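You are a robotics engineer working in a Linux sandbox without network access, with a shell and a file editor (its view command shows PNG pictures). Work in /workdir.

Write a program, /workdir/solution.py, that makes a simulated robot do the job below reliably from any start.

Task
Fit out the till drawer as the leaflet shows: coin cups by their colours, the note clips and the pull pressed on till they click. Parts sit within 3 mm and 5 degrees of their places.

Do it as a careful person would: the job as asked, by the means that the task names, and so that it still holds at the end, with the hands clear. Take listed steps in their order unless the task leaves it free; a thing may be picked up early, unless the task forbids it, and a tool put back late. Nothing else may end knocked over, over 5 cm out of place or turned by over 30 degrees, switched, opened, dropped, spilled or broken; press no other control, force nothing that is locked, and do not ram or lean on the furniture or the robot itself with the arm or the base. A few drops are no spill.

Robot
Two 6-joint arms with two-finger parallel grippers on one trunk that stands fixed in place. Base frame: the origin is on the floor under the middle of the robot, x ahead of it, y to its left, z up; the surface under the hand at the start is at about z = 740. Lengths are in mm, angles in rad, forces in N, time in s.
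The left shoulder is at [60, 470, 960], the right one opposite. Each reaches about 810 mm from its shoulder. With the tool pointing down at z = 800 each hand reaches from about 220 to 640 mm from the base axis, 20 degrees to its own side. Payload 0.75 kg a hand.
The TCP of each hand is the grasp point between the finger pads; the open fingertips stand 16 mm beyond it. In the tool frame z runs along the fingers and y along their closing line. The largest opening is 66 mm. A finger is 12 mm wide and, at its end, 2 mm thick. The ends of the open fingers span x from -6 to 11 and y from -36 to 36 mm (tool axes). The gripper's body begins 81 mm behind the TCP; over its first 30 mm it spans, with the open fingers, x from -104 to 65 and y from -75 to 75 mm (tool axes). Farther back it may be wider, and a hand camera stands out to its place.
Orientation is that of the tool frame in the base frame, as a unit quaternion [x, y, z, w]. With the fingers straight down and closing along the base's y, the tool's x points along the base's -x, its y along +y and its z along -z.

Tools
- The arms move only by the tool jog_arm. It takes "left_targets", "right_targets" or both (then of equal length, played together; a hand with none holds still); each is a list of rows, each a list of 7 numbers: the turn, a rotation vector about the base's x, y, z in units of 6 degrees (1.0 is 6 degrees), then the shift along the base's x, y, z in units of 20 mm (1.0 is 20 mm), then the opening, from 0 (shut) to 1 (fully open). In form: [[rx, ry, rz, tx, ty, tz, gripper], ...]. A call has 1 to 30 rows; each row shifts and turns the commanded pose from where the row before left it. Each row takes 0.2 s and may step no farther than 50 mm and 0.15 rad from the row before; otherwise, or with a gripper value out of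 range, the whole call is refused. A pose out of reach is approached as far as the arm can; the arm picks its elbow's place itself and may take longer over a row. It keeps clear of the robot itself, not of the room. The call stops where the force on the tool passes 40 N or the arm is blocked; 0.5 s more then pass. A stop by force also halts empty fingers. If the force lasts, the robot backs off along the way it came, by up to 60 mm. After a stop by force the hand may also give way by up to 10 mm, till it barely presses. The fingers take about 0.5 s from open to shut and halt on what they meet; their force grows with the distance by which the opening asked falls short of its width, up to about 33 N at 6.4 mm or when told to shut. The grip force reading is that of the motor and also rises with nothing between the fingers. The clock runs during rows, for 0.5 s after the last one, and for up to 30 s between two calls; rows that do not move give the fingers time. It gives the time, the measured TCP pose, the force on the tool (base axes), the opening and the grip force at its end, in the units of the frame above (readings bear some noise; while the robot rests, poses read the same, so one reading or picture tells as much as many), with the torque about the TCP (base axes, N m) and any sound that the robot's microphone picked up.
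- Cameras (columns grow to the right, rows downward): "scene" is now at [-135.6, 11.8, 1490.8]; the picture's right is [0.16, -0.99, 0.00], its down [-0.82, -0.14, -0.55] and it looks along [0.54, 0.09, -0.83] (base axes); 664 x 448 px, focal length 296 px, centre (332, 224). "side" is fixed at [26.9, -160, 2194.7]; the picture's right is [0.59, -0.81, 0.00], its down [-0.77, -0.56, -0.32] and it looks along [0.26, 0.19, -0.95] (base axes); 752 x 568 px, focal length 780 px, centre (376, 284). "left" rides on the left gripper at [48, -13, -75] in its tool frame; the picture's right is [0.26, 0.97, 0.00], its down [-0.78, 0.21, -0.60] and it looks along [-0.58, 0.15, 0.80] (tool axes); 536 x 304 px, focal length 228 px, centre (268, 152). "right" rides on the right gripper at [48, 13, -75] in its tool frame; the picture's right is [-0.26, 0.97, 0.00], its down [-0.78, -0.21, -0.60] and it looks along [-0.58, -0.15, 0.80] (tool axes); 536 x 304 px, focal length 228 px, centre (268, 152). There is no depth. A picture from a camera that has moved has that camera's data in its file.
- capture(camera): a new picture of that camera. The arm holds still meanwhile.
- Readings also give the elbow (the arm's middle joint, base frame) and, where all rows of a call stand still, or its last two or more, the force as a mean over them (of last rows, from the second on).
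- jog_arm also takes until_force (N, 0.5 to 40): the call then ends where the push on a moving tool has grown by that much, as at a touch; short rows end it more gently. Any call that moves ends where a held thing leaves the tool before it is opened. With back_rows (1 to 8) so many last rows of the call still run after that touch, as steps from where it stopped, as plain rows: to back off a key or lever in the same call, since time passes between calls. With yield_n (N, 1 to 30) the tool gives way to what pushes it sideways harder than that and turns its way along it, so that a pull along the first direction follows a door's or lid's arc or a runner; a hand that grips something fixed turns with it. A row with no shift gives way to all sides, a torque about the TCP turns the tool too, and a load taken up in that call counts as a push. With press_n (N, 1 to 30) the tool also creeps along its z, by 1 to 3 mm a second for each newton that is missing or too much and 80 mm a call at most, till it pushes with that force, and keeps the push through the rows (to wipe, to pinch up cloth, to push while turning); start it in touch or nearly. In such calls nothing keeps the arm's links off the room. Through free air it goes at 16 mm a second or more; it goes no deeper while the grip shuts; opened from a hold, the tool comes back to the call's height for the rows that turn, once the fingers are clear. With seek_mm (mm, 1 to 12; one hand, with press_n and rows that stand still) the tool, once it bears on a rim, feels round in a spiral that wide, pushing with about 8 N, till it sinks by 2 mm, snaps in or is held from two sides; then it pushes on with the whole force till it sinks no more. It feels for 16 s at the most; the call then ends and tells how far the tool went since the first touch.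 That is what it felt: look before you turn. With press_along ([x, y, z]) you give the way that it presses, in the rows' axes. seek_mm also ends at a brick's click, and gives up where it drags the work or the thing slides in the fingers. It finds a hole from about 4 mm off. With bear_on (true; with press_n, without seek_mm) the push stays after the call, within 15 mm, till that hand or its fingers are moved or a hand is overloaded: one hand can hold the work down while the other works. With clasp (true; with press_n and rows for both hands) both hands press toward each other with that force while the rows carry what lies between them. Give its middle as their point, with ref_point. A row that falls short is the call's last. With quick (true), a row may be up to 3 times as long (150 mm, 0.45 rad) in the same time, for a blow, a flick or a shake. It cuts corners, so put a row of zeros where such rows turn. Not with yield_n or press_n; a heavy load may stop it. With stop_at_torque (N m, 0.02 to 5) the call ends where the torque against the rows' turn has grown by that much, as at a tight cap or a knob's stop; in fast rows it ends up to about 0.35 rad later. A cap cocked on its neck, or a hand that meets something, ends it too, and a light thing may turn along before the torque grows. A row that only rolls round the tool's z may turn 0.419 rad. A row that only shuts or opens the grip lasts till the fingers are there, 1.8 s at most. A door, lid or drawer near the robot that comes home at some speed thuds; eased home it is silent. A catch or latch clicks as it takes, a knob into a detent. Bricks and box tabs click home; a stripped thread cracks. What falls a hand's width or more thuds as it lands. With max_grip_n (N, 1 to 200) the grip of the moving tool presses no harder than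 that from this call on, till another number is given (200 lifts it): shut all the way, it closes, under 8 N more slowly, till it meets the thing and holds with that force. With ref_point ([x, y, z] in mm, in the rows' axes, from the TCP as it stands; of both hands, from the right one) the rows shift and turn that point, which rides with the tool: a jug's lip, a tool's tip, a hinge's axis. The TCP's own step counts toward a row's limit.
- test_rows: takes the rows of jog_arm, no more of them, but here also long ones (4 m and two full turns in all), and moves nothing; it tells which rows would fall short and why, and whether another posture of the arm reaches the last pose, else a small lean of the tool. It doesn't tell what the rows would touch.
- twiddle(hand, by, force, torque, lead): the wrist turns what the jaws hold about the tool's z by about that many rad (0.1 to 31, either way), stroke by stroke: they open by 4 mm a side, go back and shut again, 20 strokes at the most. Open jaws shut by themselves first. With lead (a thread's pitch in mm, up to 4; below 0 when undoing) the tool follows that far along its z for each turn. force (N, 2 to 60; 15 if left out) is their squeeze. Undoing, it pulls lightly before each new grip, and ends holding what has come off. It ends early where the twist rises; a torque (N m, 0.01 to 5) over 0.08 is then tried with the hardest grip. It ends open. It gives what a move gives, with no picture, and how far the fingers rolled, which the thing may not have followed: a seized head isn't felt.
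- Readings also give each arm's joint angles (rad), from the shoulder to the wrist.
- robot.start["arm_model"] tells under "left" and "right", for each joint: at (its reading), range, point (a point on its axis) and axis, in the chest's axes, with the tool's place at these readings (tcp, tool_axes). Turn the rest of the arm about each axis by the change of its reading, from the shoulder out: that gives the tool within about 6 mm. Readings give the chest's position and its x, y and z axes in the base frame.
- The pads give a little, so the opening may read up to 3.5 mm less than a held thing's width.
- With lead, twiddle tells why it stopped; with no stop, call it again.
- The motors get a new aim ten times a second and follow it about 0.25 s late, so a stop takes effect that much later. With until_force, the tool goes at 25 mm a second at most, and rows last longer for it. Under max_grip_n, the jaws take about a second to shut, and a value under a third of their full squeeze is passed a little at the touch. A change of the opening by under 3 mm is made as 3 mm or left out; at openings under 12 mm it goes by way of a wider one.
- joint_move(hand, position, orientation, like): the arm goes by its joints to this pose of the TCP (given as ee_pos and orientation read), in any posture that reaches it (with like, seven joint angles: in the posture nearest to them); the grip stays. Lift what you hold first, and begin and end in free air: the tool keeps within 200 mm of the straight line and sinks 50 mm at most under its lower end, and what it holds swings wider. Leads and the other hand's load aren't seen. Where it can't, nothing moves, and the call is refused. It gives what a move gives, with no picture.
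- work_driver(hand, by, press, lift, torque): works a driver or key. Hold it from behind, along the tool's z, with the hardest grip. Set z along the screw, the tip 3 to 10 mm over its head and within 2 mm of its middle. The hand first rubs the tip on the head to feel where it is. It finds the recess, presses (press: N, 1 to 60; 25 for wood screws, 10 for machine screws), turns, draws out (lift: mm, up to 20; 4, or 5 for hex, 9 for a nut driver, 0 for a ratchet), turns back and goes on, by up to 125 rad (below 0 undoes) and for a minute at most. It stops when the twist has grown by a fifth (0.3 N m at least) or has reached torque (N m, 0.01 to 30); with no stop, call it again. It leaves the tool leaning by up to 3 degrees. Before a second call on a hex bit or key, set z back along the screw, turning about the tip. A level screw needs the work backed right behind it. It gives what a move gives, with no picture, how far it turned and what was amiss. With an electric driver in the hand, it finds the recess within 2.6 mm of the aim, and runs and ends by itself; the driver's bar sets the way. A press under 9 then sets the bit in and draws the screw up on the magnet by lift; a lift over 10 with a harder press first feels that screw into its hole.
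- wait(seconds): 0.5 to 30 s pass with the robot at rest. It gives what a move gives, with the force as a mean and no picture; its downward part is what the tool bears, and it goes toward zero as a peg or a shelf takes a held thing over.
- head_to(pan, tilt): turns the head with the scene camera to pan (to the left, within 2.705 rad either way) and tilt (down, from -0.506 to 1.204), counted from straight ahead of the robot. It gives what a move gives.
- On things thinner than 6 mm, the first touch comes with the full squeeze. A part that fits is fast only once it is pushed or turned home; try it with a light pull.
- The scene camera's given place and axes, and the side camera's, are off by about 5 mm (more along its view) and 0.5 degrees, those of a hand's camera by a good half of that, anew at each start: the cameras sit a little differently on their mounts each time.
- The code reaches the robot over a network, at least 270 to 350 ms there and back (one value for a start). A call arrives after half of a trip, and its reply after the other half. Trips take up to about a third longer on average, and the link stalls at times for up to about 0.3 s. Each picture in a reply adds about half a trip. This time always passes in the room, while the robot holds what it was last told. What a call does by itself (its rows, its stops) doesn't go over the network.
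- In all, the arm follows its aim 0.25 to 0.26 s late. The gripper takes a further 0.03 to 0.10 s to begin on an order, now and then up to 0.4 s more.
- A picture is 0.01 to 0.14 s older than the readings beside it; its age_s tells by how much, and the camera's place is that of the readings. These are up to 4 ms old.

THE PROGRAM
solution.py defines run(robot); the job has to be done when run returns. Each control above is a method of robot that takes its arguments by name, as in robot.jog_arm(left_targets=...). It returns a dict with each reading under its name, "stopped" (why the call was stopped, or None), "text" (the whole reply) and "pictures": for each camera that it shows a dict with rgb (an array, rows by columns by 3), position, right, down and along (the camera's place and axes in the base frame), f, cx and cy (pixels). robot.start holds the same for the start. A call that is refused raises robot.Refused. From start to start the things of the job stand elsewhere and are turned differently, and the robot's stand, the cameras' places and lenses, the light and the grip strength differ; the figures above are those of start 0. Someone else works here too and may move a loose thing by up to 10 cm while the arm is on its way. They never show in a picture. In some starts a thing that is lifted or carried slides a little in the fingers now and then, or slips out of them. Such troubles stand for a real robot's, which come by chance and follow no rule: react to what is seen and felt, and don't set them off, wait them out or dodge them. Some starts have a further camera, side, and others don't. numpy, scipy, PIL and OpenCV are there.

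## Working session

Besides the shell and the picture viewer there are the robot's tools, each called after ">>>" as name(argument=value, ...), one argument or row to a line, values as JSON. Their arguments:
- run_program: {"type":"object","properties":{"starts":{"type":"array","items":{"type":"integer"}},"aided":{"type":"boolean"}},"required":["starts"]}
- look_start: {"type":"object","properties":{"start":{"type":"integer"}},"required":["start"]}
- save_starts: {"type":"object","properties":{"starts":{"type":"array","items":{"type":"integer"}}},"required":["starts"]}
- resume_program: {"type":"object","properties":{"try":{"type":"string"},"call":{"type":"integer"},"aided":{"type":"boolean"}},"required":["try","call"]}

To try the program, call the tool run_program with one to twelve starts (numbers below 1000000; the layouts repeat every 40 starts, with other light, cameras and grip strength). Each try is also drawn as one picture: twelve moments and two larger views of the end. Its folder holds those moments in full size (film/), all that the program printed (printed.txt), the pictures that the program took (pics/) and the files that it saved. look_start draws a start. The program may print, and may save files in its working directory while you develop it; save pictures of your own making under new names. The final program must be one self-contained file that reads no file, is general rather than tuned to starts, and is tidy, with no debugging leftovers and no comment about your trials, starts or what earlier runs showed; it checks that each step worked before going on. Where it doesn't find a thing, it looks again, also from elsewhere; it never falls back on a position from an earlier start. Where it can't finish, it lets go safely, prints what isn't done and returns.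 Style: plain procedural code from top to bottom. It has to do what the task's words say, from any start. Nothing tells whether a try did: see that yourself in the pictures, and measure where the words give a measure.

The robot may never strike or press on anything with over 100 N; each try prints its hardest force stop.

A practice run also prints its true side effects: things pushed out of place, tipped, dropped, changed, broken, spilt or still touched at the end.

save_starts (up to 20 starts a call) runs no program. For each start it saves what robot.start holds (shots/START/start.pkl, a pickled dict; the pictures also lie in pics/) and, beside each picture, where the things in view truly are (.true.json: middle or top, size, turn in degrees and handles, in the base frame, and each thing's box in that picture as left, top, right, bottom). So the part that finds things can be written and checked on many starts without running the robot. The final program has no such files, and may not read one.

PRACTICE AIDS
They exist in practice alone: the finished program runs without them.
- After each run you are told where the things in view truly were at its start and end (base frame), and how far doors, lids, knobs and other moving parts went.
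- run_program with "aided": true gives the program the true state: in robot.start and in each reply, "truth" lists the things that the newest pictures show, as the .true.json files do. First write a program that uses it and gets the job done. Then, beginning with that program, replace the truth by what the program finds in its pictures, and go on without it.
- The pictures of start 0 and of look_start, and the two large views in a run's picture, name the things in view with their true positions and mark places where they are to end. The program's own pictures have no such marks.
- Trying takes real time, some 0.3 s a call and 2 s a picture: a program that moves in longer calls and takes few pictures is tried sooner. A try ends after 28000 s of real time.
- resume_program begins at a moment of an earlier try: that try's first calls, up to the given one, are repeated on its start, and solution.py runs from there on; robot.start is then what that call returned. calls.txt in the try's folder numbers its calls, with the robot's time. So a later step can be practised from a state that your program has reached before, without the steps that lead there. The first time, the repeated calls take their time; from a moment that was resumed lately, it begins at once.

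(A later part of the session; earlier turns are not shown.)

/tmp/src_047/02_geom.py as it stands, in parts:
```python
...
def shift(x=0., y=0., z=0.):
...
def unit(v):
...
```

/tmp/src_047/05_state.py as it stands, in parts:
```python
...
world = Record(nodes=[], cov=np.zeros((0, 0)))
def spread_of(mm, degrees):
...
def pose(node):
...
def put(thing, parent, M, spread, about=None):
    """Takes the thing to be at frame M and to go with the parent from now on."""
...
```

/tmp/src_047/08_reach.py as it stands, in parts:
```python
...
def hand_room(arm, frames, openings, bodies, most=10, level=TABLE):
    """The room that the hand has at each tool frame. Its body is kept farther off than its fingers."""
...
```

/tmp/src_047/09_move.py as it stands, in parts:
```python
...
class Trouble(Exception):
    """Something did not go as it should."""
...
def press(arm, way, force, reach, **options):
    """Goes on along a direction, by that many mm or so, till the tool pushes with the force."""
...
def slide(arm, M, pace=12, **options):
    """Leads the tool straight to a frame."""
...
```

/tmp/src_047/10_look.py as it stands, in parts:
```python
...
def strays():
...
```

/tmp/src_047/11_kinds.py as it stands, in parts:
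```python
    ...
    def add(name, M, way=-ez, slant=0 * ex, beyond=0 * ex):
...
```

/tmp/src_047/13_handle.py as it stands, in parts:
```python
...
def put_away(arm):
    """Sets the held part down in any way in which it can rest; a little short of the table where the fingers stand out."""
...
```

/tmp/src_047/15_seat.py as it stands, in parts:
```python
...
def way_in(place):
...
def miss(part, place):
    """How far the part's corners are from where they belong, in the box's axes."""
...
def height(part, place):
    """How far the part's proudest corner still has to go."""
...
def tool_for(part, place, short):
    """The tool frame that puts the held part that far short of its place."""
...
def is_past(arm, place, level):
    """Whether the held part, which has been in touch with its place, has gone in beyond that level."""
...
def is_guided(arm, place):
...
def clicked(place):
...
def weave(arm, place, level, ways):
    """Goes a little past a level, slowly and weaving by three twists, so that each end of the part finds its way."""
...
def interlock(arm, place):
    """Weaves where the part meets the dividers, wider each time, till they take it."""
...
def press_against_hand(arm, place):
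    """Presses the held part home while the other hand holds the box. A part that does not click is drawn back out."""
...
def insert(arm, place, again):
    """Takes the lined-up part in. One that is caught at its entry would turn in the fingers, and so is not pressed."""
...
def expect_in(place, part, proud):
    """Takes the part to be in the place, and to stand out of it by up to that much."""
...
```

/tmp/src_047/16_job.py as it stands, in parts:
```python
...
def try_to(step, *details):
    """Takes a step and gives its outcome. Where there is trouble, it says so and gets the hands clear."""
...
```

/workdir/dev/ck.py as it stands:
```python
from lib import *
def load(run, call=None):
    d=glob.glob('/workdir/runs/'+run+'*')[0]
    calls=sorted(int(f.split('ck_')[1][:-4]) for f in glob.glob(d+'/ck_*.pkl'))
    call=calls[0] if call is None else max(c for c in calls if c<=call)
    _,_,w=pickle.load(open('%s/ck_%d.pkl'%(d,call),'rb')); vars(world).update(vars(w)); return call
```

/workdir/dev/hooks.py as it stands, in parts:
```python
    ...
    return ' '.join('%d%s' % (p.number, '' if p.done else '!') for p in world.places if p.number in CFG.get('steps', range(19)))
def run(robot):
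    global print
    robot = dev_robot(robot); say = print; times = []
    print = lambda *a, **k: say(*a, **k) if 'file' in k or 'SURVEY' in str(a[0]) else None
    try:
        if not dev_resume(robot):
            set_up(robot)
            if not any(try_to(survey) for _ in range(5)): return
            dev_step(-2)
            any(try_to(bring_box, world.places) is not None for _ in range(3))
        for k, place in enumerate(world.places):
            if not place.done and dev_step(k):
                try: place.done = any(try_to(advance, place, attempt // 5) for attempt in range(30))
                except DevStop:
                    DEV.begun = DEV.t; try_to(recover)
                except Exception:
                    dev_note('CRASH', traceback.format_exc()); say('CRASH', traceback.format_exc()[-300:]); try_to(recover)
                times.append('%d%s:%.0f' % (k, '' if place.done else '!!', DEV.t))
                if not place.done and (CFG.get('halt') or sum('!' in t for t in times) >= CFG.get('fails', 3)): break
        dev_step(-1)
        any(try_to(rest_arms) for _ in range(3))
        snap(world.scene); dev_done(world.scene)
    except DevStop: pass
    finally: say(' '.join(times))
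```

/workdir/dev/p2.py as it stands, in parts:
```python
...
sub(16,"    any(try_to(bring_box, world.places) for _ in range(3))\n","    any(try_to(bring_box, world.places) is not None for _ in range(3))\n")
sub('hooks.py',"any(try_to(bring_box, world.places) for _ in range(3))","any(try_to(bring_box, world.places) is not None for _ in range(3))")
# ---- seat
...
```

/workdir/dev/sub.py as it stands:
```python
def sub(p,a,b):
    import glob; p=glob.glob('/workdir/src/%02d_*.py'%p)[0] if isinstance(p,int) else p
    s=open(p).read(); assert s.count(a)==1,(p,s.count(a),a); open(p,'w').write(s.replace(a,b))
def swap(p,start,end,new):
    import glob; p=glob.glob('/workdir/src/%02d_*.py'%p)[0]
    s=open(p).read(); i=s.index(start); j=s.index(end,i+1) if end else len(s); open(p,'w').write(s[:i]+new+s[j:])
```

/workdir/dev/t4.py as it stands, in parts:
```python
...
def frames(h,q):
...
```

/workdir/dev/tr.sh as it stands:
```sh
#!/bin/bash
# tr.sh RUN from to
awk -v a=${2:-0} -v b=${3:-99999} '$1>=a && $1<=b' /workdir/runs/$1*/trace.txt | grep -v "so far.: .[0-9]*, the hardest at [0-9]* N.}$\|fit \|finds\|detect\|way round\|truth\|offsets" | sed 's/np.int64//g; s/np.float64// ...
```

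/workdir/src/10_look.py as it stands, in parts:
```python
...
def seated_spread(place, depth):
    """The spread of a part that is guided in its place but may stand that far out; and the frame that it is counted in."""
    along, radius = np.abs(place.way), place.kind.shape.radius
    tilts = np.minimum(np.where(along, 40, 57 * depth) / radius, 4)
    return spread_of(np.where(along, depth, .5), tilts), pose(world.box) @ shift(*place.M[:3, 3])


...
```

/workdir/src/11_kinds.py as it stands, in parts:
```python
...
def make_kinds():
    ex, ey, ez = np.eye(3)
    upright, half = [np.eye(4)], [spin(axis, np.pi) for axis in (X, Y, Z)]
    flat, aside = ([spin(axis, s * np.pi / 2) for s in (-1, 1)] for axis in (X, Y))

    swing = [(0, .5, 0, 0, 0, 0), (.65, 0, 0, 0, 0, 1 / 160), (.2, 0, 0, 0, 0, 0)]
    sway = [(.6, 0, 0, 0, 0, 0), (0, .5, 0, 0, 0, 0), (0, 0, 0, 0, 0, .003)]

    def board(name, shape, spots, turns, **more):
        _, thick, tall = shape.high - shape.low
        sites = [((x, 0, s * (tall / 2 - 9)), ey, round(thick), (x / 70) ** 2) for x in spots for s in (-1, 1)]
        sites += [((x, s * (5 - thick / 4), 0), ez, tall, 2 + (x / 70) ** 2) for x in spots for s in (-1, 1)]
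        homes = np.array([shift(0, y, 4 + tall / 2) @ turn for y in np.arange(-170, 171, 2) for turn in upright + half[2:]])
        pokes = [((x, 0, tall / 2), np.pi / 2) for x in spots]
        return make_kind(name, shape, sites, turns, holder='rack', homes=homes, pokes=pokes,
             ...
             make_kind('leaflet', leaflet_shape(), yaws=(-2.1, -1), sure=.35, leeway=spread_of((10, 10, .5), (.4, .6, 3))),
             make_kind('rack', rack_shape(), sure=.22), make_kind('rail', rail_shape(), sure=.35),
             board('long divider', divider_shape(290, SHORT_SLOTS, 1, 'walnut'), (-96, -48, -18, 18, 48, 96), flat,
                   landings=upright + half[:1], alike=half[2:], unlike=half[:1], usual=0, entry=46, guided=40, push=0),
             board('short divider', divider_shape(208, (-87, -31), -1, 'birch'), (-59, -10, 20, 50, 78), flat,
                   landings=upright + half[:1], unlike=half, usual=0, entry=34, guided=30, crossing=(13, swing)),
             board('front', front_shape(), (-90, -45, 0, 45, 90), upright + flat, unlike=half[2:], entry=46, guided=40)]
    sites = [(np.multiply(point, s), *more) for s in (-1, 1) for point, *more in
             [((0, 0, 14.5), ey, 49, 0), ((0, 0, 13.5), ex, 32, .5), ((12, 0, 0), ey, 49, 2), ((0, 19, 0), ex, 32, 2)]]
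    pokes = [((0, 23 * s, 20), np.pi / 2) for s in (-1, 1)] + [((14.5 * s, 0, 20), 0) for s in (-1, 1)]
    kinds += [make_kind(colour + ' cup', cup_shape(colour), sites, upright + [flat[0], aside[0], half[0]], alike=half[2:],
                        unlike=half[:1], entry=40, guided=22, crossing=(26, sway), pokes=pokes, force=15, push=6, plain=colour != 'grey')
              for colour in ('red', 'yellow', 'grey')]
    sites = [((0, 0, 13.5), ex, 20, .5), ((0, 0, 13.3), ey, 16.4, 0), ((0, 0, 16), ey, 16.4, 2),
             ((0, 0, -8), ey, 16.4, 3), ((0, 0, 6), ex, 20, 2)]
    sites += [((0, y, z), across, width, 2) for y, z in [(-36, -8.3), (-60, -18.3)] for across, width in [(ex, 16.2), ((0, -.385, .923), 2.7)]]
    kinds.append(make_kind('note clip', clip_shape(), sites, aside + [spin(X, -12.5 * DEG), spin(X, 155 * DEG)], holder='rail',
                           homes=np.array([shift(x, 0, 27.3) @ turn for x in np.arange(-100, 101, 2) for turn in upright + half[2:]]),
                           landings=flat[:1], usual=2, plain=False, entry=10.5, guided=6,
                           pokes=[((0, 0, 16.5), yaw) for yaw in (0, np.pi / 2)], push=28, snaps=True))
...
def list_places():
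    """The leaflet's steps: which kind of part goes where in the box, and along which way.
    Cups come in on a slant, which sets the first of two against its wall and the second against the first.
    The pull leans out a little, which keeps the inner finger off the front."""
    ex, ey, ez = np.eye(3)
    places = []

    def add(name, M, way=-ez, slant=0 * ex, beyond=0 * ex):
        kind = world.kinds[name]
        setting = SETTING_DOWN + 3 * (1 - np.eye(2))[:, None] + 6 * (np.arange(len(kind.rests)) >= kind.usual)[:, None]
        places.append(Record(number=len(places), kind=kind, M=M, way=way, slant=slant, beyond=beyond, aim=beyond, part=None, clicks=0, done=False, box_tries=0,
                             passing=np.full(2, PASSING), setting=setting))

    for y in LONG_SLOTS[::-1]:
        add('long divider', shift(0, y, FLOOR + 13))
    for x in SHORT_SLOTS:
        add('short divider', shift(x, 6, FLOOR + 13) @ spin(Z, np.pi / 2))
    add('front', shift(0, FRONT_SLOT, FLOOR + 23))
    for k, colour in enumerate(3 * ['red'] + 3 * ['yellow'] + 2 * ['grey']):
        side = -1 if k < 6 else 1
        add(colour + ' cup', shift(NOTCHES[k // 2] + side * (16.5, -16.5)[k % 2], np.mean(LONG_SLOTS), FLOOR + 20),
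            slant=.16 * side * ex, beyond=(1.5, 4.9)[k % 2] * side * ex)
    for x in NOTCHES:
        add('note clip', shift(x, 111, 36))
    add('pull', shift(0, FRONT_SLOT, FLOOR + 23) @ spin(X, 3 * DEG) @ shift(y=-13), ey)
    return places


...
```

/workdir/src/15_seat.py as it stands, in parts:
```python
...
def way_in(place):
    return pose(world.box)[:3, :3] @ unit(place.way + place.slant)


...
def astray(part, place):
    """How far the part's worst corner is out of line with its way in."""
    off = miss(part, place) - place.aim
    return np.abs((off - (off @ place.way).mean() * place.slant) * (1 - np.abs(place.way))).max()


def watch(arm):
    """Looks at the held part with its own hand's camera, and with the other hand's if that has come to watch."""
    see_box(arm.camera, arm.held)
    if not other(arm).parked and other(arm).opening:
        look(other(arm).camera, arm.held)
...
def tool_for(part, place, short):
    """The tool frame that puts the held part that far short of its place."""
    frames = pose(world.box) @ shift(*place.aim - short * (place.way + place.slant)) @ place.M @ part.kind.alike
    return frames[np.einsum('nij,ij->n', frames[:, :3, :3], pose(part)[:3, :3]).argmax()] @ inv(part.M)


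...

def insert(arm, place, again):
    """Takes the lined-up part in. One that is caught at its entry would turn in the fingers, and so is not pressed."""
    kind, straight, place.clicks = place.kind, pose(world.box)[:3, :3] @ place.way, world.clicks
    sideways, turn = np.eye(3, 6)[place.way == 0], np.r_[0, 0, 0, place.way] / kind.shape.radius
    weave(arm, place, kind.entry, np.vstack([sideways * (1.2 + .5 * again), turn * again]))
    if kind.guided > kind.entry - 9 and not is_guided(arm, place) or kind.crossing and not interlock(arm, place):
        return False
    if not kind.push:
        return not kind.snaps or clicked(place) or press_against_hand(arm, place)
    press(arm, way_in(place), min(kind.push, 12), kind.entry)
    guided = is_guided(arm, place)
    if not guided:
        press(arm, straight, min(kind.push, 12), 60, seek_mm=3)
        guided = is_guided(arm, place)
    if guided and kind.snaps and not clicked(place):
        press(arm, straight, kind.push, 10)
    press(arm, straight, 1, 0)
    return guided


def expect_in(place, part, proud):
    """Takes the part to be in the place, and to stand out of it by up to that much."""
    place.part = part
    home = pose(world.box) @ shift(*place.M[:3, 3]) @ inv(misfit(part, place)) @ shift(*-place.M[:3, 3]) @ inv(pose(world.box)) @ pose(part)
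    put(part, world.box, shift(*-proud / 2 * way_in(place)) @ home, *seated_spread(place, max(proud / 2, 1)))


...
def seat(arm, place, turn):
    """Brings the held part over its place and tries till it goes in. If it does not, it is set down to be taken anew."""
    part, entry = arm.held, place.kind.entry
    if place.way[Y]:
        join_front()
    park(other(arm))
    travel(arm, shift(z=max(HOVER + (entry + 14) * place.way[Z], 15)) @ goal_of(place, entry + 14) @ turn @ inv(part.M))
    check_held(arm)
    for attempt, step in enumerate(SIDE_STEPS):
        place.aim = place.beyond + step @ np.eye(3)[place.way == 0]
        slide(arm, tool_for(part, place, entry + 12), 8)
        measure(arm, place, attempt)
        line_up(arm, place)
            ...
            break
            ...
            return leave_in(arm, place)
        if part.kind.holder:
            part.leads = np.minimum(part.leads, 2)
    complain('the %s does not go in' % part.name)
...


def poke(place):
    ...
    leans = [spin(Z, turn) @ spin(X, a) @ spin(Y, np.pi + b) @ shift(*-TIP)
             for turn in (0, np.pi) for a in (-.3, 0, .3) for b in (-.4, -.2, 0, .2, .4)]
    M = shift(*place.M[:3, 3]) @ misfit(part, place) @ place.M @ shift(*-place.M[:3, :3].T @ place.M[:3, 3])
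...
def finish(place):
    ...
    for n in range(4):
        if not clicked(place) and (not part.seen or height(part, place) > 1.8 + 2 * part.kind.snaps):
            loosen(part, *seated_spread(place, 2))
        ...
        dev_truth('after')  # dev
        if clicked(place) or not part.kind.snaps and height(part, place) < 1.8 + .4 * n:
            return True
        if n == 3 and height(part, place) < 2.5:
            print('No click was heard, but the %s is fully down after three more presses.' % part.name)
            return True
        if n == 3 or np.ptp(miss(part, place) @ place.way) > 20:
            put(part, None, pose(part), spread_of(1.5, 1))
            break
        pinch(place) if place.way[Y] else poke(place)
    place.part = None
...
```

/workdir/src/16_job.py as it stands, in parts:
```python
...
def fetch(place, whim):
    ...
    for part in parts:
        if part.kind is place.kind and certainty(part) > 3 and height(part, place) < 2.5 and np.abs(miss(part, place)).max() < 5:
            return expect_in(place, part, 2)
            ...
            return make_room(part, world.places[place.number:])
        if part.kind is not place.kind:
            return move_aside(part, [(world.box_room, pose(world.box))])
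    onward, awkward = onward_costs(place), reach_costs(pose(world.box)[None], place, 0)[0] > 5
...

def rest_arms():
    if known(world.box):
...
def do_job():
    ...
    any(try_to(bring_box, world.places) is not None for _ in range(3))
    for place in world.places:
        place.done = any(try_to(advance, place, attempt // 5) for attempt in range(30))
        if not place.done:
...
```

View /workdir/v/m.png

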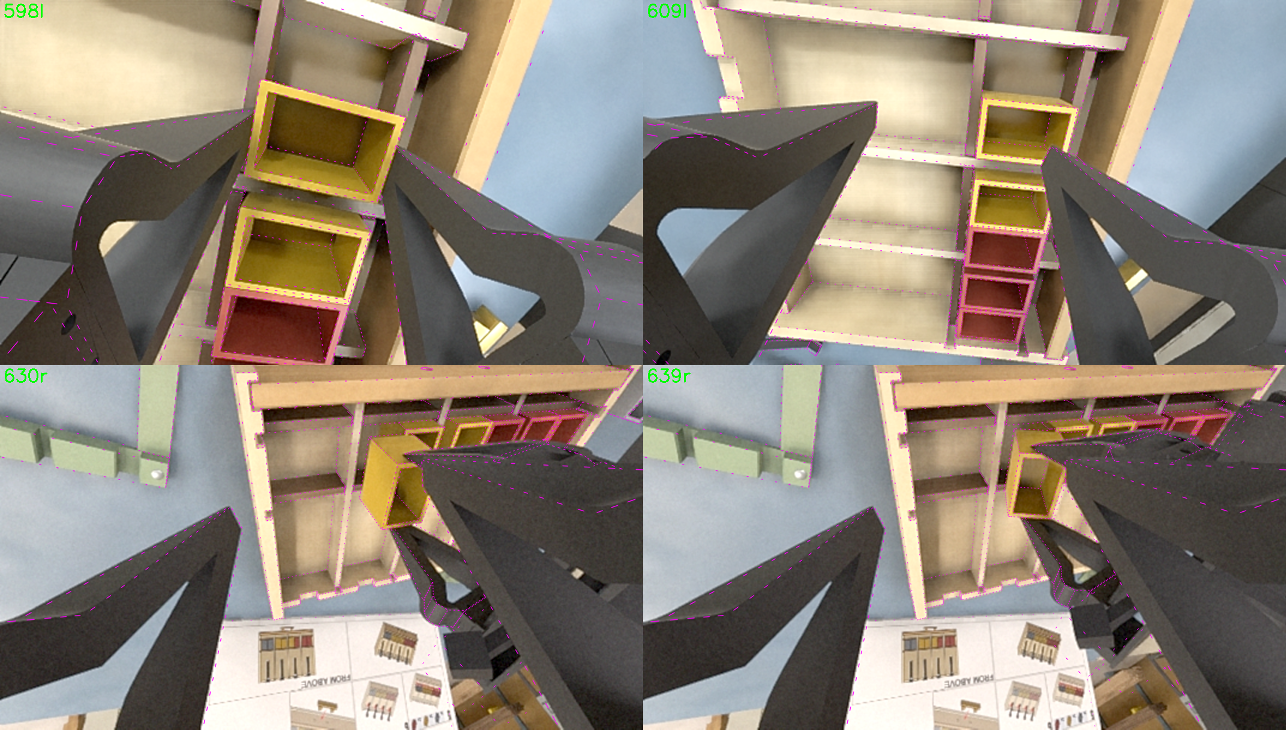

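```bash
cd /workdir/dev && python3 - <<'E'
from sub import *
sub(15,"pose(world.box)[:3, :3] @ unit(place.way + place.slant)\n",'''pose(world.box)[:3, :3] @ place.way


def on_the_way(place, short):
    """Where the part is to be, counted from its place, when it is that far short of it."""
    return place.aim - short * place.way - max(short - place.bend, 0) * place.wall / 4
''')
sub(15,'''    off = miss(part, place) - place.aim
    return np.abs((off - (off @ place.way).mean() * place.slant) * (1 - np.abs(place.way))).max()
''','''    off = miss(part, place)
    return np.abs((off - on_the_way(place, -(off @ place.way).mean())) * (1 - np.abs(place.way))).max()


def is_adrift(part, place):
    """Whether the first cup of a pair stands so far off its wall that the second has no room."""
    return place.mate is None and miss(part, place).mean(0) @ place.wall < -1.3
''')
sub(15,"shift(*place.aim - short * (place.way + place.slant)) @ place.M","shift(*on_the_way(place, short)) @ place.M")
swap(15,'def insert(arm, place, again):','def expect_in(','''def insert(arm, place, again):
    """Takes the lined-up part in. One that is caught at its entry would turn in the fingers, and so is not pressed."""
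    kind, way, place.clicks = place.kind, way_in(place), world.clicks
    sideways, turn = np.eye(3, 6)[place.way == 0], np.r_[0, 0, 0, place.way] / kind.shape.radius
    weave(arm, place, kind.entry, np.vstack([sideways * (1.2 + .5 * again), turn * again]))
    if kind.guided > kind.entry - 9 and not is_guided(arm, place) or kind.crossing and not interlock(arm, place):
        return False
    if place.wall.any():
        slide(arm, tool_for(arm.held, place, 9), 3, learning=0)
        slide(arm, tool_for(arm.held, place, 2), 3, learning=0)
        return is_past(arm, place, 12)
    if not kind.push:
        return not kind.snaps or clicked(place) or press_against_hand(arm, place)
    press(arm, way, min(kind.push, 12), kind.entry)
    guided = is_guided(arm, place)
    if not guided:
        press(arm, way, min(kind.push, 12), 60, seek_mm=3)
        guided = is_guided(arm, place)
    if guided and kind.snaps and not clicked(place):
        press(arm, way, kind.push, 10)
    press(arm, way, 1, 0)
    return guided


''')
sub(15,'''        if part.kind.holder:
''','''        if place.mate:
            place.mate.done, place.mate.part.seen = False, None
            raise Trouble('the %s does not go in beside its mate' % part.name)
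        if part.kind.holder:
''')
sub(15,'''(not part.seen or height(part, place) > 1.8 + 2 * part.kind.snaps):''','''(not part.seen or is_adrift(part, place) or height(part, place) > 1.8 + 2 * part.kind.snaps):''')
sub(15,'''        if clicked(place) or not part.kind.snaps and height(part, place) < 1.8 + .4 * n:
            return True
        if n == 3 and height(part, place) < 2.5:
            print('No click was heard, but the %s is fully down after three more presses.' % part.name)
            return True
        if n == 3 or np.ptp(miss(part, place) @ place.way) > 20:
            put(part, None, pose(part), spread_of(1.5, 1))
            break
''','''        if is_adrift(part, place) or np.ptp(miss(part, place) @ place.way) > min(20, part.shape.radius / 3) or n == 3 and height(part, place) > 2.7:
            put(part, None, pose(part), spread_of(1.5, 1))
            break
        if clicked(place) or not part.kind.snaps and height(part, place) < 1.8 + .4 * n:
            return True
        if n == 3:
            print('No click was heard, but the %s is fully down after three more presses.' % part.name)
            return True
''')
sub(15,'''        if is_adrift(part, place) or np.ptp(miss(part, place) @ place.way) > min(20, part.shape.radius / 3) or n == 3 and height(part, place) > 2.7:
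''','''        askew = is_adrift(part, place) or np.ptp(miss(part, place) @ place.way) > min(20, part.shape.radius / 3)
        if not clicked(place) and (askew or n == 3 and height(part, place) > 2.7):
''')
sub(15,"for a in (-.3, 0, .3) for b in (-.4, -.2, 0, .2, .4)]","for a in np.linspace(-.8, .8, 9) for b in np.linspace(-.8, .8, 9)]")
sub(10,"spread_of(np.where(along, depth, .5), tilts)","spread_of(np.where(along, depth, .5 + 2 * np.abs(place.wall) * (place.mate is None)), tilts)")
sub(16,"and np.abs(miss(part, place)).max() < 5:","and np.abs(miss(part, place)).max() < 5 and not is_adrift(part, place):")
sub(16,"        if part.kind is not place.kind:\n            return put_away(arm)","        if part.kind is not place.kind or strays():\n            return put_away(arm)")
swap(16,'''    for place in world.places:
        place.done = any(''','def run(robot):','''    while (place := next_place()) and place.tries < 35:
        work_on(place)


''')
sub(16,'def rest_arms():','''def next_place():
    return next((place for place in world.places if not place.done), None)


def work_on(place):
    place.done = try_to(advance, place, place.tries // 5)
    place.tries += 1


def rest_arms():''')
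sub(11,"entry=40, guided=22, crossing=(26, sway), pokes=pokes, force=15, push=6,","entry=40, guided=37, crossing=(26, sway), pokes=pokes, force=15, push=0,")
sub(11,"sway = [(.6, 0, 0, 0, 0, 0), (0, .5,","sway = [(.45, 0, 0, 0, 0, 0), (0, .5,")
sub(11,"Cups come in on a slant, which sets the first of two against its wall and the second against the first.","Cups come in on a slant, down to a bend. That sets the first of two against its wall, and the second beside this mate.")
sub(11,"def add(name, M, way=-ez, slant=0 * ex, beyond=0 * ex):","def add(name, M, way=-ez, wall=0 * ex, beyond=0 * ex, bend=0, mate=None):")
sub(11,'''way=way, slant=slant, beyond=beyond, aim=beyond, part=None, clicks=0, done=False, box_tries=0,
                             passing''','''way=way, wall=wall, beyond=beyond, aim=beyond, bend=bend, mate=mate,
                             part=None, clicks=0, done=False, tries=0, box_tries=0, passing''')
sub(11,"slant=.16 * side * ex, beyond=(1.5, 4.9)[k % 2] * side * ex)","wall=side * ex, beyond=(2.3, .4)[k % 2] * side * ex, bend=(9, 28)[k % 2], mate=(None, places[-1])[k % 2])")
sub(11,'''((12, 0, 0), ey, 49, 2), ((0, 19, 0), ex, 32, 2)]]''','''((12, 0, 0), ey, 49, 2), ((0, 19, 0), ex, 32, 2),
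              ((16, 0, 0), ey, 49, 4)]]''')
sub('hooks.py','''                try: place.done = any(try_to(advance, place, attempt // 5) for attempt in range(30))
''','''                try:
                    while not place.done and place.tries < 35:
                        now = place.mate if place.mate and not place.mate.done else place
                        if now.tries >= 35: break
                        work_on(now)
''')
E
grep -n "slant" ../src/*.py; cat > t85.py <<'E'
from ck import *
load('047_start126',836); place=world.places[16]; arm=world.arms[1]
g=place.kind.grasps; firm=np.flatnonzero(g.costs<2)
fr=place.M@g.frames[firm]; ok=fr[:,2,2]<-.45
r=hand_room(arm,fr[ok],g.widths[firm][ok]+4,[(world.box.shape,np.eye(4))],5,0)
r0=hand_room(arm,fr[ok],g.widths[firm][ok],[(world.box.shape,np.eye(4))],5,0)
for w,z,a,b in list(zip(g.widths[firm][ok],fr[ok][:,:3,2],r,r0))[::2]: print(w,z.round(2),a.round(1),b.round(1))
E
python3 t85.py; for s in 124 126 130 136; do ./tr.sh 047_start$s | grep -A22 "closed .* note clip 20" | grep "height\|pressed" | head -6; echo; done
```

```text
../src/11_kinds.py:80:    Cups come in on a slant, down to a bend. That sets the first of two against its wall, and the second beside this mate.
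20.0 [ 0.   -0.87 -0.5 ] 0.4 0.6
20.0 [ 0.   -0.71 -0.71] 0.2 0.6
20.0 [ 0.   -0.5  -0.87] 0.5 0.6
20.0 [ 0.   -0.26 -0.97] 1.3 1.3
20.0 [ 0. -0. -1.] 2.5 2.5
20.0 [-0.    0.26 -0.97] 1.5 1.5
20.0 [-0.    0.5  -0.87] 0.9 0.9
20.0 [-0.    0.71 -0.71] 0.7 0.7
20.0 [-0.    0.87 -0.5 ] 1.0 1.0
16.4 [ 0.87  0.   -0.5 ] -6.8 -6.8
16.4 [ 0.71  0.   -0.71] 5.0 5.0
16.4 [ 0.5   0.   -0.87] 5.0 5.0
16.4 [ 0.26  0.   -0.97] 5.0 4.9
16.4 [ 0.  0. -1.] 5.0 5.0
16.4 [-0.26  0.   -0.97] 5.0 4.2
16.4 [-0.5   0.   -0.87] 5.0 5.0
16.4 [-0.71  0.   -0.71] 5.0 4.5
16.4 [-0.87  0.   -0.5 ] -1.0 -1.0
843 1773 pressed 1.37 [1.9, -0.7, 1.2]
845 1773 height [0.16 0.38 1.14] [0.74 0.63 1.55]
846 1777 pressed 0.76 [-8.3, 6.7, 13.2]
848 1777 height [ 0.16  0.57 -0.14] [1.04 1.21 1.05]
912 1898 pressed 5.57 [-8.6, 8.7, 4.1]
914 1898 height [ 1.58 -0.46  4.77] [2.08 0.19 6.03]

875 1826 pressed 3.25 [-8.7, -9.3, 4.8]
877 1826 height [-0.81  0.27  2.53] [-0.59  0.64  3.33]
878 1830 pressed 1.91 [-11.0, -11.3, 13.6]
880 1830 height [-1.77  0.14  1.41] [-0.23  0.49  1.79]
887 1842 TROUBLE the note clip cannot be pressed
887 1842 TROUBLE the note clip cannot be pressed

798 1662 pressed 3.96 [-4.4, -2.9, 3.2]
799 1662 height [-0.33  0.49  3.36] [0.17 0.59 3.53]
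800 1665 pressed 1.96 [-8.9, -8.8, 13.6]
801 1665 height [ 0.28  1.57 -0.39] [0.71 2.45 1.66]
991 2045 pressed 2.24 [-6.9, -4.1, 3.5]
993 2045 height [0.11 0.13 1.15] [0.64 0.62 2.06]

886 1829 pressed 3.29 [-0.5, 0.9, 1.1]
888 1829 height [-0.31 -0.73  1.89] [ 0.18 -0.31  2.63]
889 1833 pressed 0.88 [-4.0, 3.9, 13.6]
891 1833 height [ 0.52 -1.14  0.05] [ 0.87 -0.53  1.34]
950 1954 pressed 1.74 [-7.8, -7.1, 3.0]
952 1954 height [ 0.46 -0.06  1.29] [0.82 0.36 2.23]
```

```bash
cd /workdir && wc -l src/*.py && cd dev && python3 names.py; cd .. && cat src/11_kinds.py src/12_plan.py
```

```text
    20 src/01_head.py
    87 src/02_geom.py
   112 src/03_solid.py
    89 src/04_shapes.py
   124 src/05_state.py
   170 src/06_edges.py
   220 src/07_find.py
   113 src/08_reach.py
   203 src/09_move.py
   309 src/10_look.py
   108 src/11_kinds.py
   122 src/12_plan.py
   215 src/13_handle.py
   194 src/14_box.py
   333 src/15_seat.py
   169 src/16_job.py
  2588 total
unused: ['glob', 'sys']
# ---------------------------------------------------------------- the kinds of things, and how a hand can hold them

PAD, TIP = np.array([2.3, 0, 11]), np.array([2.6, 0, 16])
PASSING, SETTING_DOWN, RUN_UP = 6., 6., 27.


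def grasps_on(shape, sites):
    """All ways to pinch a shape. A site is (point between the pads, closing direction, width, cost)."""
    rows = []
    for point, across, width, cost in sites:
        base = shift(*point)
        base[:3, :3] = Rotation.align_vectors([across], [[0, 1, 0]])[0].as_matrix()
        rows += [(base @ spin(Y, lean) @ spin(Z, turn) @ shift(*-PAD), width, cost)
                 for lean in np.arange(0, 360, 15) * DEG for turn in (0, np.pi)]
    frames, widths, costs = map(np.array, zip(*rows))
    clear = np.all([hand_room(arm, frames, widths + 2, [(shape, np.eye(4))], 2, -np.inf) > .5 for arm in world.arms], 0)
    return Record(frames=frames[clear], widths=widths[clear], costs=costs[clear])


def make_kind(name, shape, sites=(), turns=(np.eye(4),), landings=(), alike=(), unlike=(), **more):
    """turns: the ways it can be set on the table, the usual ones first. landings: more ways in which it may end a fall.
    homes: the frames it can have in its holder. crossing: how high it meets the dividers, and the twists to weave by there.
    Turned by a frame in alike it is the same; by one in unlike it only looks much the same."""
    traits = dict(usual=1, plain=True, force=200, holder=None, least=16, sure=.42, fair=.38, push=12, crossing=None, snaps=False,
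                  yaws=(-np.pi, np.pi), leeway=spread_of((6, 6, .5), (.4, .4, min(8, 300 / shape.radius))))
    return Record(name=name, shape=shape, grasps=grasps_on(shape, sites) if sites else None, unlike=unlike,
                  rests=[resting(shape, turn) for turn in turns], landings=[resting(shape, turn) for turn in landings],
                  alike=np.array([np.eye(4), *alike]), **{**traits, **more})


def make_kinds():
    ex, ey, ez = np.eye(3)
    upright, half = [np.eye(4)], [spin(axis, np.pi) for axis in (X, Y, Z)]
    flat, aside = ([spin(axis, s * np.pi / 2) for s in (-1, 1)] for axis in (X, Y))

    swing = [(0, .5, 0, 0, 0, 0), (.65, 0, 0, 0, 0, 1 / 160), (.2, 0, 0, 0, 0, 0)]
    sway = [(.45, 0, 0, 0, 0, 0), (0, .5, 0, 0, 0, 0), (0, 0, 0, 0, 0, .003)]

    def board(name, shape, spots, turns, **more):
        _, thick, tall = shape.high - shape.low
        sites = [((x, 0, s * (tall / 2 - 9)), ey, round(thick), (x / 70) ** 2) for x in spots for s in (-1, 1)]
        sites += [((x, s * (5 - thick / 4), 0), ez, tall, 2 + (x / 70) ** 2) for x in spots for s in (-1, 1)]
        homes = np.array([shift(0, y, 4 + tall / 2) @ turn for y in np.arange(-170, 171, 2) for turn in upright + half[2:]])
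        pokes = [((x, 0, tall / 2), np.pi / 2) for x in spots]
        return make_kind(name, shape, sites, turns, holder='rack', homes=homes, pokes=pokes,
                         leeway=spread_of((5, 5, 2), (1, 1, 2)), **more)

    walls = [((x, 111, 34), ey, 10, 0) for x in (-130, -88, -56, -16, 16, 56, 88, 130)] + [((0, 111, 40), ey, 10, 1)]
    walls += [((x, y, 44), ex, 11, 0) for x in (-146.5, 146.5) for y in (-91, -53, -5, 40, 85)]
    kinds = [make_kind('box', box_shape(), walls, least=60, fair=.47, leeway=spread_of((7, 7, .1), (.03, .03, 2))),
             make_kind('leaflet', leaflet_shape(), yaws=(-2.1, -1), sure=.35, leeway=spread_of((10, 10, .5), (.4, .6, 3))),
             make_kind('rack', rack_shape(), sure=.22), make_kind('rail', rail_shape(), sure=.35),
             board('long divider', divider_shape(290, SHORT_SLOTS, 1, 'walnut'), (-96, -48, -18, 18, 48, 96), flat,
                   landings=upright + half[:1], alike=half[2:], unlike=half[:1], usual=0, entry=46, guided=40, push=0),
             board('short divider', divider_shape(208, (-87, -31), -1, 'birch'), (-59, -10, 20, 50, 78), flat,
                   landings=upright + half[:1], unlike=half, usual=0, entry=34, guided=30, crossing=(13, swing)),
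             board('front', front_shape(), (-90, -45, 0, 45, 90), upright + flat, unlike=half[2:], entry=46, guided=40)]
    sites = [(np.multiply(point, s), *more) for s in (-1, 1) for point, *more in
             [((0, 0, 14.5), ey, 49, 0), ((0, 0, 13.5), ex, 32, .5), ((12, 0, 0), ey, 49, 2), ((0, 19, 0), ex, 32, 2),
              ((16, 0, 0), ey, 49, 4)]]
    pokes = [((0, 23 * s, 20), np.pi / 2) for s in (-1, 1)] + [((14.5 * s, 0, 20), 0) for s in (-1, 1)]
    kinds += [make_kind(colour + ' cup', cup_shape(colour), sites, upright + [flat[0], aside[0], half[0]], alike=half[2:],
                        unlike=half[:1], entry=40, guided=37, crossing=(26, sway), pokes=pokes, force=15, push=0, plain=colour != 'grey')
              for colour in ('red', 'yellow', 'grey')]
    sites = [((0, 0, 13.5), ex, 20, .5), ((0, 0, 13.3), ey, 16.4, 0), ((0, 0, 16), ey, 16.4, 2),
             ((0, 0, -8), ey, 16.4, 3), ((0, 0, 6), ex, 20, 2)]
    sites += [((0, y, z), across, width, 2) for y, z in [(-36, -8.3), (-60, -18.3)] for across, width in [(ex, 16.2), ((0, -.385, .923), 2.7)]]
    kinds.append(make_kind('note clip', clip_shape(), sites, aside + [spin(X, -12.5 * DEG), spin(X, 155 * DEG)], holder='rail',
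                           homes=np.array([shift(x, 0, 27.3) @ turn for x in np.arange(-100, 101, 2) for turn in upright + half[2:]]),
                           landings=flat[:1], usual=2, plain=False, entry=10.5, guided=6,
                           pokes=[((0, 0, 16.5), yaw) for yaw in (0, np.pi / 2)], push=28, snaps=True))
    sites = [((x, -10, z), ey, 10, abs(x) / 10) for x in (-7, 0, 7) for z in (-6, 6)]
    sites += [((x, -7, 0), ez, 15.6, 2 + abs(x) / 20) for x in (-30, 0, 30)]
    kinds.append(make_kind('pull', pull_shape(), sites, upright + flat[1:], alike=half[1:2], entry=8, guided=5, push=0, snaps=True))
    return {kind.name: kind for kind in kinds}


def list_places():
    """The leaflet's steps: which kind of part goes where in the box, and along which way.
    Cups come in on a slant, down to a bend. That sets the first of two against its wall, and the second beside this mate.
    The pull leans out a little, which keeps the inner finger off the front."""
    ex, ey, ez = np.eye(3)
    places = []

    def add(name, M, way=-ez, wall=0 * ex, beyond=0 * ex, bend=0, mate=None):
        kind = world.kinds[name]
        setting = SETTING_DOWN + 3 * (1 - np.eye(2))[:, None] + 6 * (np.arange(len(kind.rests)) >= kind.usual)[:, None]
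        places.append(Record(number=len(places), kind=kind, M=M, way=way, wall=wall, beyond=beyond, aim=beyond, bend=bend, mate=mate,
                             part=None, clicks=0, done=False, tries=0, box_tries=0, passing=np.full(2, PASSING), setting=setting))

    for y in LONG_SLOTS[::-1]:
        add('long divider', shift(0, y, FLOOR + 13))
    for x in SHORT_SLOTS:
        add('short divider', shift(x, 6, FLOOR + 13) @ spin(Z, np.pi / 2))
    add('front', shift(0, FRONT_SLOT, FLOOR + 23))
    for k, colour in enumerate(3 * ['red'] + 3 * ['yellow'] + 2 * ['grey']):
        side = -1 if k < 6 else 1
        add(colour + ' cup', shift(NOTCHES[k // 2] + side * (16.5, -16.5)[k % 2], np.mean(LONG_SLOTS), FLOOR + 20),
            wall=side * ex, beyond=(2.3, .4)[k % 2] * side * ex, bend=(9, 28)[k % 2], mate=(None, places[-1])[k % 2])
    for x in NOTCHES:
        add('note clip', shift(x, 111, 36))
    add('pull', shift(0, FRONT_SLOT, FLOOR + 23) @ spin(X, 3 * DEG) @ shift(y=-13), ey)
    return places


def add_thing(kind):
    return add_node(kind.name, None, None, spread_of(0, 0), kind.shape, kind=kind, seen=None, last=None,
                    misses=0, inspected=False, leads=np.zeros(0))
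# ---------------------------------------------------------------- planning a part's way into the box

# Balls that fill the hand, as (x, y, z, radius, share of the opening).
BALLS = np.array([(x, s * y, z, r, s / 2) for s in (-1, 1) for x, y, z, r in [(2.6, 2, 10, 7), (2, 6, -4, 12), (0, 11, -24, 19), (0, 15, -52, 28)]]
                 + [(0, y, -96, 36, 0) for y in (-50, 0, 50)] + [(45, 0, -84, 28, 0), (-75, 0, -112, 42, 0), (0, 0, -160, 55, 0)])


def study(kind):
    """Works out which two grasps leave room for each other, and which ones the table allows in each way of resting."""
    grasps = kind.grasps
    centres = apply(grasps.frames, BALLS[:, :3] + (grasps.widths + 14)[:, None, None] * BALLS[:, 4:] * [0, 1, 0]).astype('f4')
    kind.apart = np.ones((len(centres), len(centres)), bool)
    for a, b in np.ndindex(len(BALLS), len(BALLS)):
        kind.apart &= cdist(centres[:, a], centres[:, b], 'sqeuclidean') > (BALLS[a, 3] + BALLS[b, 3] + 4) ** 2
    frames = [shift(z=TABLE) @ rest @ grasps.frames for rest in kind.rests]
    kind.rest_costs = np.array([np.where((hand_room(world.arms[0], M, grasps.widths + 12, []) > 1.5) & (M[:, Z, Z] < -.45),
                                         4 * (1 + M[:, Z, Z]), np.inf) for M in frames])


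def goal_of(place, short=0):
    """The frame in which the part is home, or that far short of it."""
    return pose(world.box) @ shift(*-short * place.way) @ place.M


def back_wall_grasps():
    """The grasps by which the box can be held against the pull, and their costs."""
    frames = world.box.kind.grasps.frames
    aside = np.abs(apply(frames, PAD[None])[:, 0, X])
    return frames[aside < 100], aside[aside < 100] / 25


def holding_costs(arm, *bodies):
    frames, costs = back_wall_grasps()
    return costs + stance_cost(arm, pose(world.box) @ frames, 24, bodies_on_table() + list(bodies))


def placing_costs(arm, place, frames, widths):
    """For each way round that the part may go in, and each grasp."""
    goal, bodies, holding = goal_of(place, 1.5 * place.kind.snaps), bodies_on_table(*strays()), holding_costs(other(arm)).min() if place.way[Y] else 0
    return holding + np.array([np.maximum(stance_cost(arm, goal @ turn @ frames, widths + 4, bodies),
                                          strain(arm, goal_of(place, RUN_UP) @ turn @ frames)) for turn in place.kind.alike])


def direct_costs(arm, place):
    """The placing costs of the held part, as it lies in the fingers."""
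    part = arm.held
    costs = placing_costs(arm, place, inv(part.M)[None] @ shift(z=-1), part.width + 1)[:, 0]
    return costs + (np.inf if part.kind.grasps.costs[grasp_of(part)] >= 2 else 0)


def onward_costs(place):
    """For each arm and grasp: the cost of getting the part home from there, with changes of grip where they help."""
    kind, grasps = place.kind, place.kind.grasps
    firm = grasps.costs < 2
    costs = np.full((2, len(firm)), np.inf)
    costs[:, firm] = [placing_costs(arm, place, grasps.frames[firm], grasps.widths[firm]).min(0) for arm in world.arms]
    for _ in range(3):
        taking = costs + grasps.costs
        passed = np.where(kind.apart, taking[::-1, None], np.inf).min(2) + place.passing[:, None]
        lifted = (kind.rest_costs[:, None] + taking).min(2) + place.setting
        costs = np.minimum(costs, np.minimum(passed, (kind.rest_costs + lifted.min(2, keepdims=True)).min(1)))
    return costs


def best_pick(parts, onward, whim=0):
    """The part, arm, grasp and opening to begin with."""
    choices = []
    for part in parts:
        grasps, bodies = part.kind.grasps, bodies_on_table(part)
        for arm, ahead in zip(world.arms, onward):
            able = np.flatnonzero(ahead < np.inf)
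            for extra, fee in [(13, 0), (5, 2)] if len(able) else []:
                costs = stance_cost(arm, pose(part) @ grasps.frames[able], np.minimum(grasps.widths[able] + extra, 66), bodies)
                rise = apply(pose(part) @ grasps.frames[able], PAD[None])[:, 0, Z] - pose(part)[Z, 3]
                costs += (grasps.costs + ahead)[able] + fee + (whim + 3 * part.misses) * rng.random(len(able))
                costs -= rise / 3 * (part.shape.radius > 100)
                choices.append((costs.min(), part, arm, able[costs.argmin()], extra))
    cost, *choice = min(choices, key=lambda choice: choice[0], default=[np.inf])
    dev_note('pick cost', cost, [c.name for c in choice[:2]], choice[2:])  # dev
    if cost == np.inf:
        parts[0].misses += 3 * bool(choices)
        raise Trouble('no way to take a %s and get it to its place' % parts[0].name)
    return choice


def meeting(giver, grasp, width):
    """A tool frame for the giver at which the other hand can come and take the part by the grasp; or None."""
    taker, count = other(giver), 6000
    frames = np.tile(np.eye(4), (count, 1, 1))
    frames[:, :3, :3] = Rotation.from_quat(rng.normal(size=(count, 4))).as_matrix()
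    frames[:, :3, 3] = rng.uniform([260, -130, 860], [480, 130, 1030], (count, 3))
    takes, back = frames @ giver.held.M @ grasp, shift(z=-55)
    costs = sum(strain(arm, M) + strain(arm, M @ back) for arm, M in [(giver, frames), (taker, takes)]) + frames[:, Z, 3] / 100
    costs += np.maximum(150 - over_table((frames @ giver.held.M)[:, :3, 3]), 0) / 40
    found, taker.opening, was = None, min(width + 20, 66), taker.opening
    for k in cheapest(costs, 12):
        imagine(taker, parking(taker))
        if arm_room(giver, backward(giver.side, frames[k:k + 1]), 30)[0] > 25:
            imagine(giver, frames[k])
            rooms = arm_room(taker, backward(taker.side, np.array([takes[k] @ back, takes[k]])), 30)
            if rooms[0] > 8 and rooms[1] > 1.5:
                found = frames[k]
                break
    taker.opening = was
    for arm in world.arms:
        imagine(arm)
    return found


def free_spot(part, rest, holds, keep_off=()):
    """A frame at which the part can rest in the given way, with room for each hold (arm, grasp, width); or None."""
    frames = standing_at(rng.uniform([190, -650, -np.pi], [720, 650, np.pi], (5000, 3))) @ rest
    costs = sum(strain(arm, frames @ grasp) for arm, grasp, _ in holds) + norm(frames[:, :3, 3] - pose(part)[:3, 3], axis=1) / 150
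    inside = over_table(apply(frames, part.shape.corners.reshape(-1, 3))).min(1)
    costs += np.where(inside > 15, np.maximum(70 - inside, 0) / 20, np.inf)
    best, bodies = cheapest(costs, 1200), bodies_on_table(part) + list(keep_off)
    room = room_around(apply(shift(z=13) @ frames[best], part.shape.skin[::3]), bodies, 25, -np.inf).min(1, initial=25)
    room[room_around(apply(shift(z=4) @ frames[best], part.shape.skin[::3]), bodies, 4, -np.inf).min(1, initial=4) < 3.5] = 0
    costs[best] += np.where(room > 8, (25 - room) / 3, np.inf)
    best = best[cheapest(costs[best], 50)]
    costs = costs[best] + sum(stance_cost(arm, frames[best] @ grasp, width + 13, bodies) for arm, grasp, width in holds)
    return frames[best[costs.argmin()]] if costs.min(initial=np.inf) < np.inf else None
```

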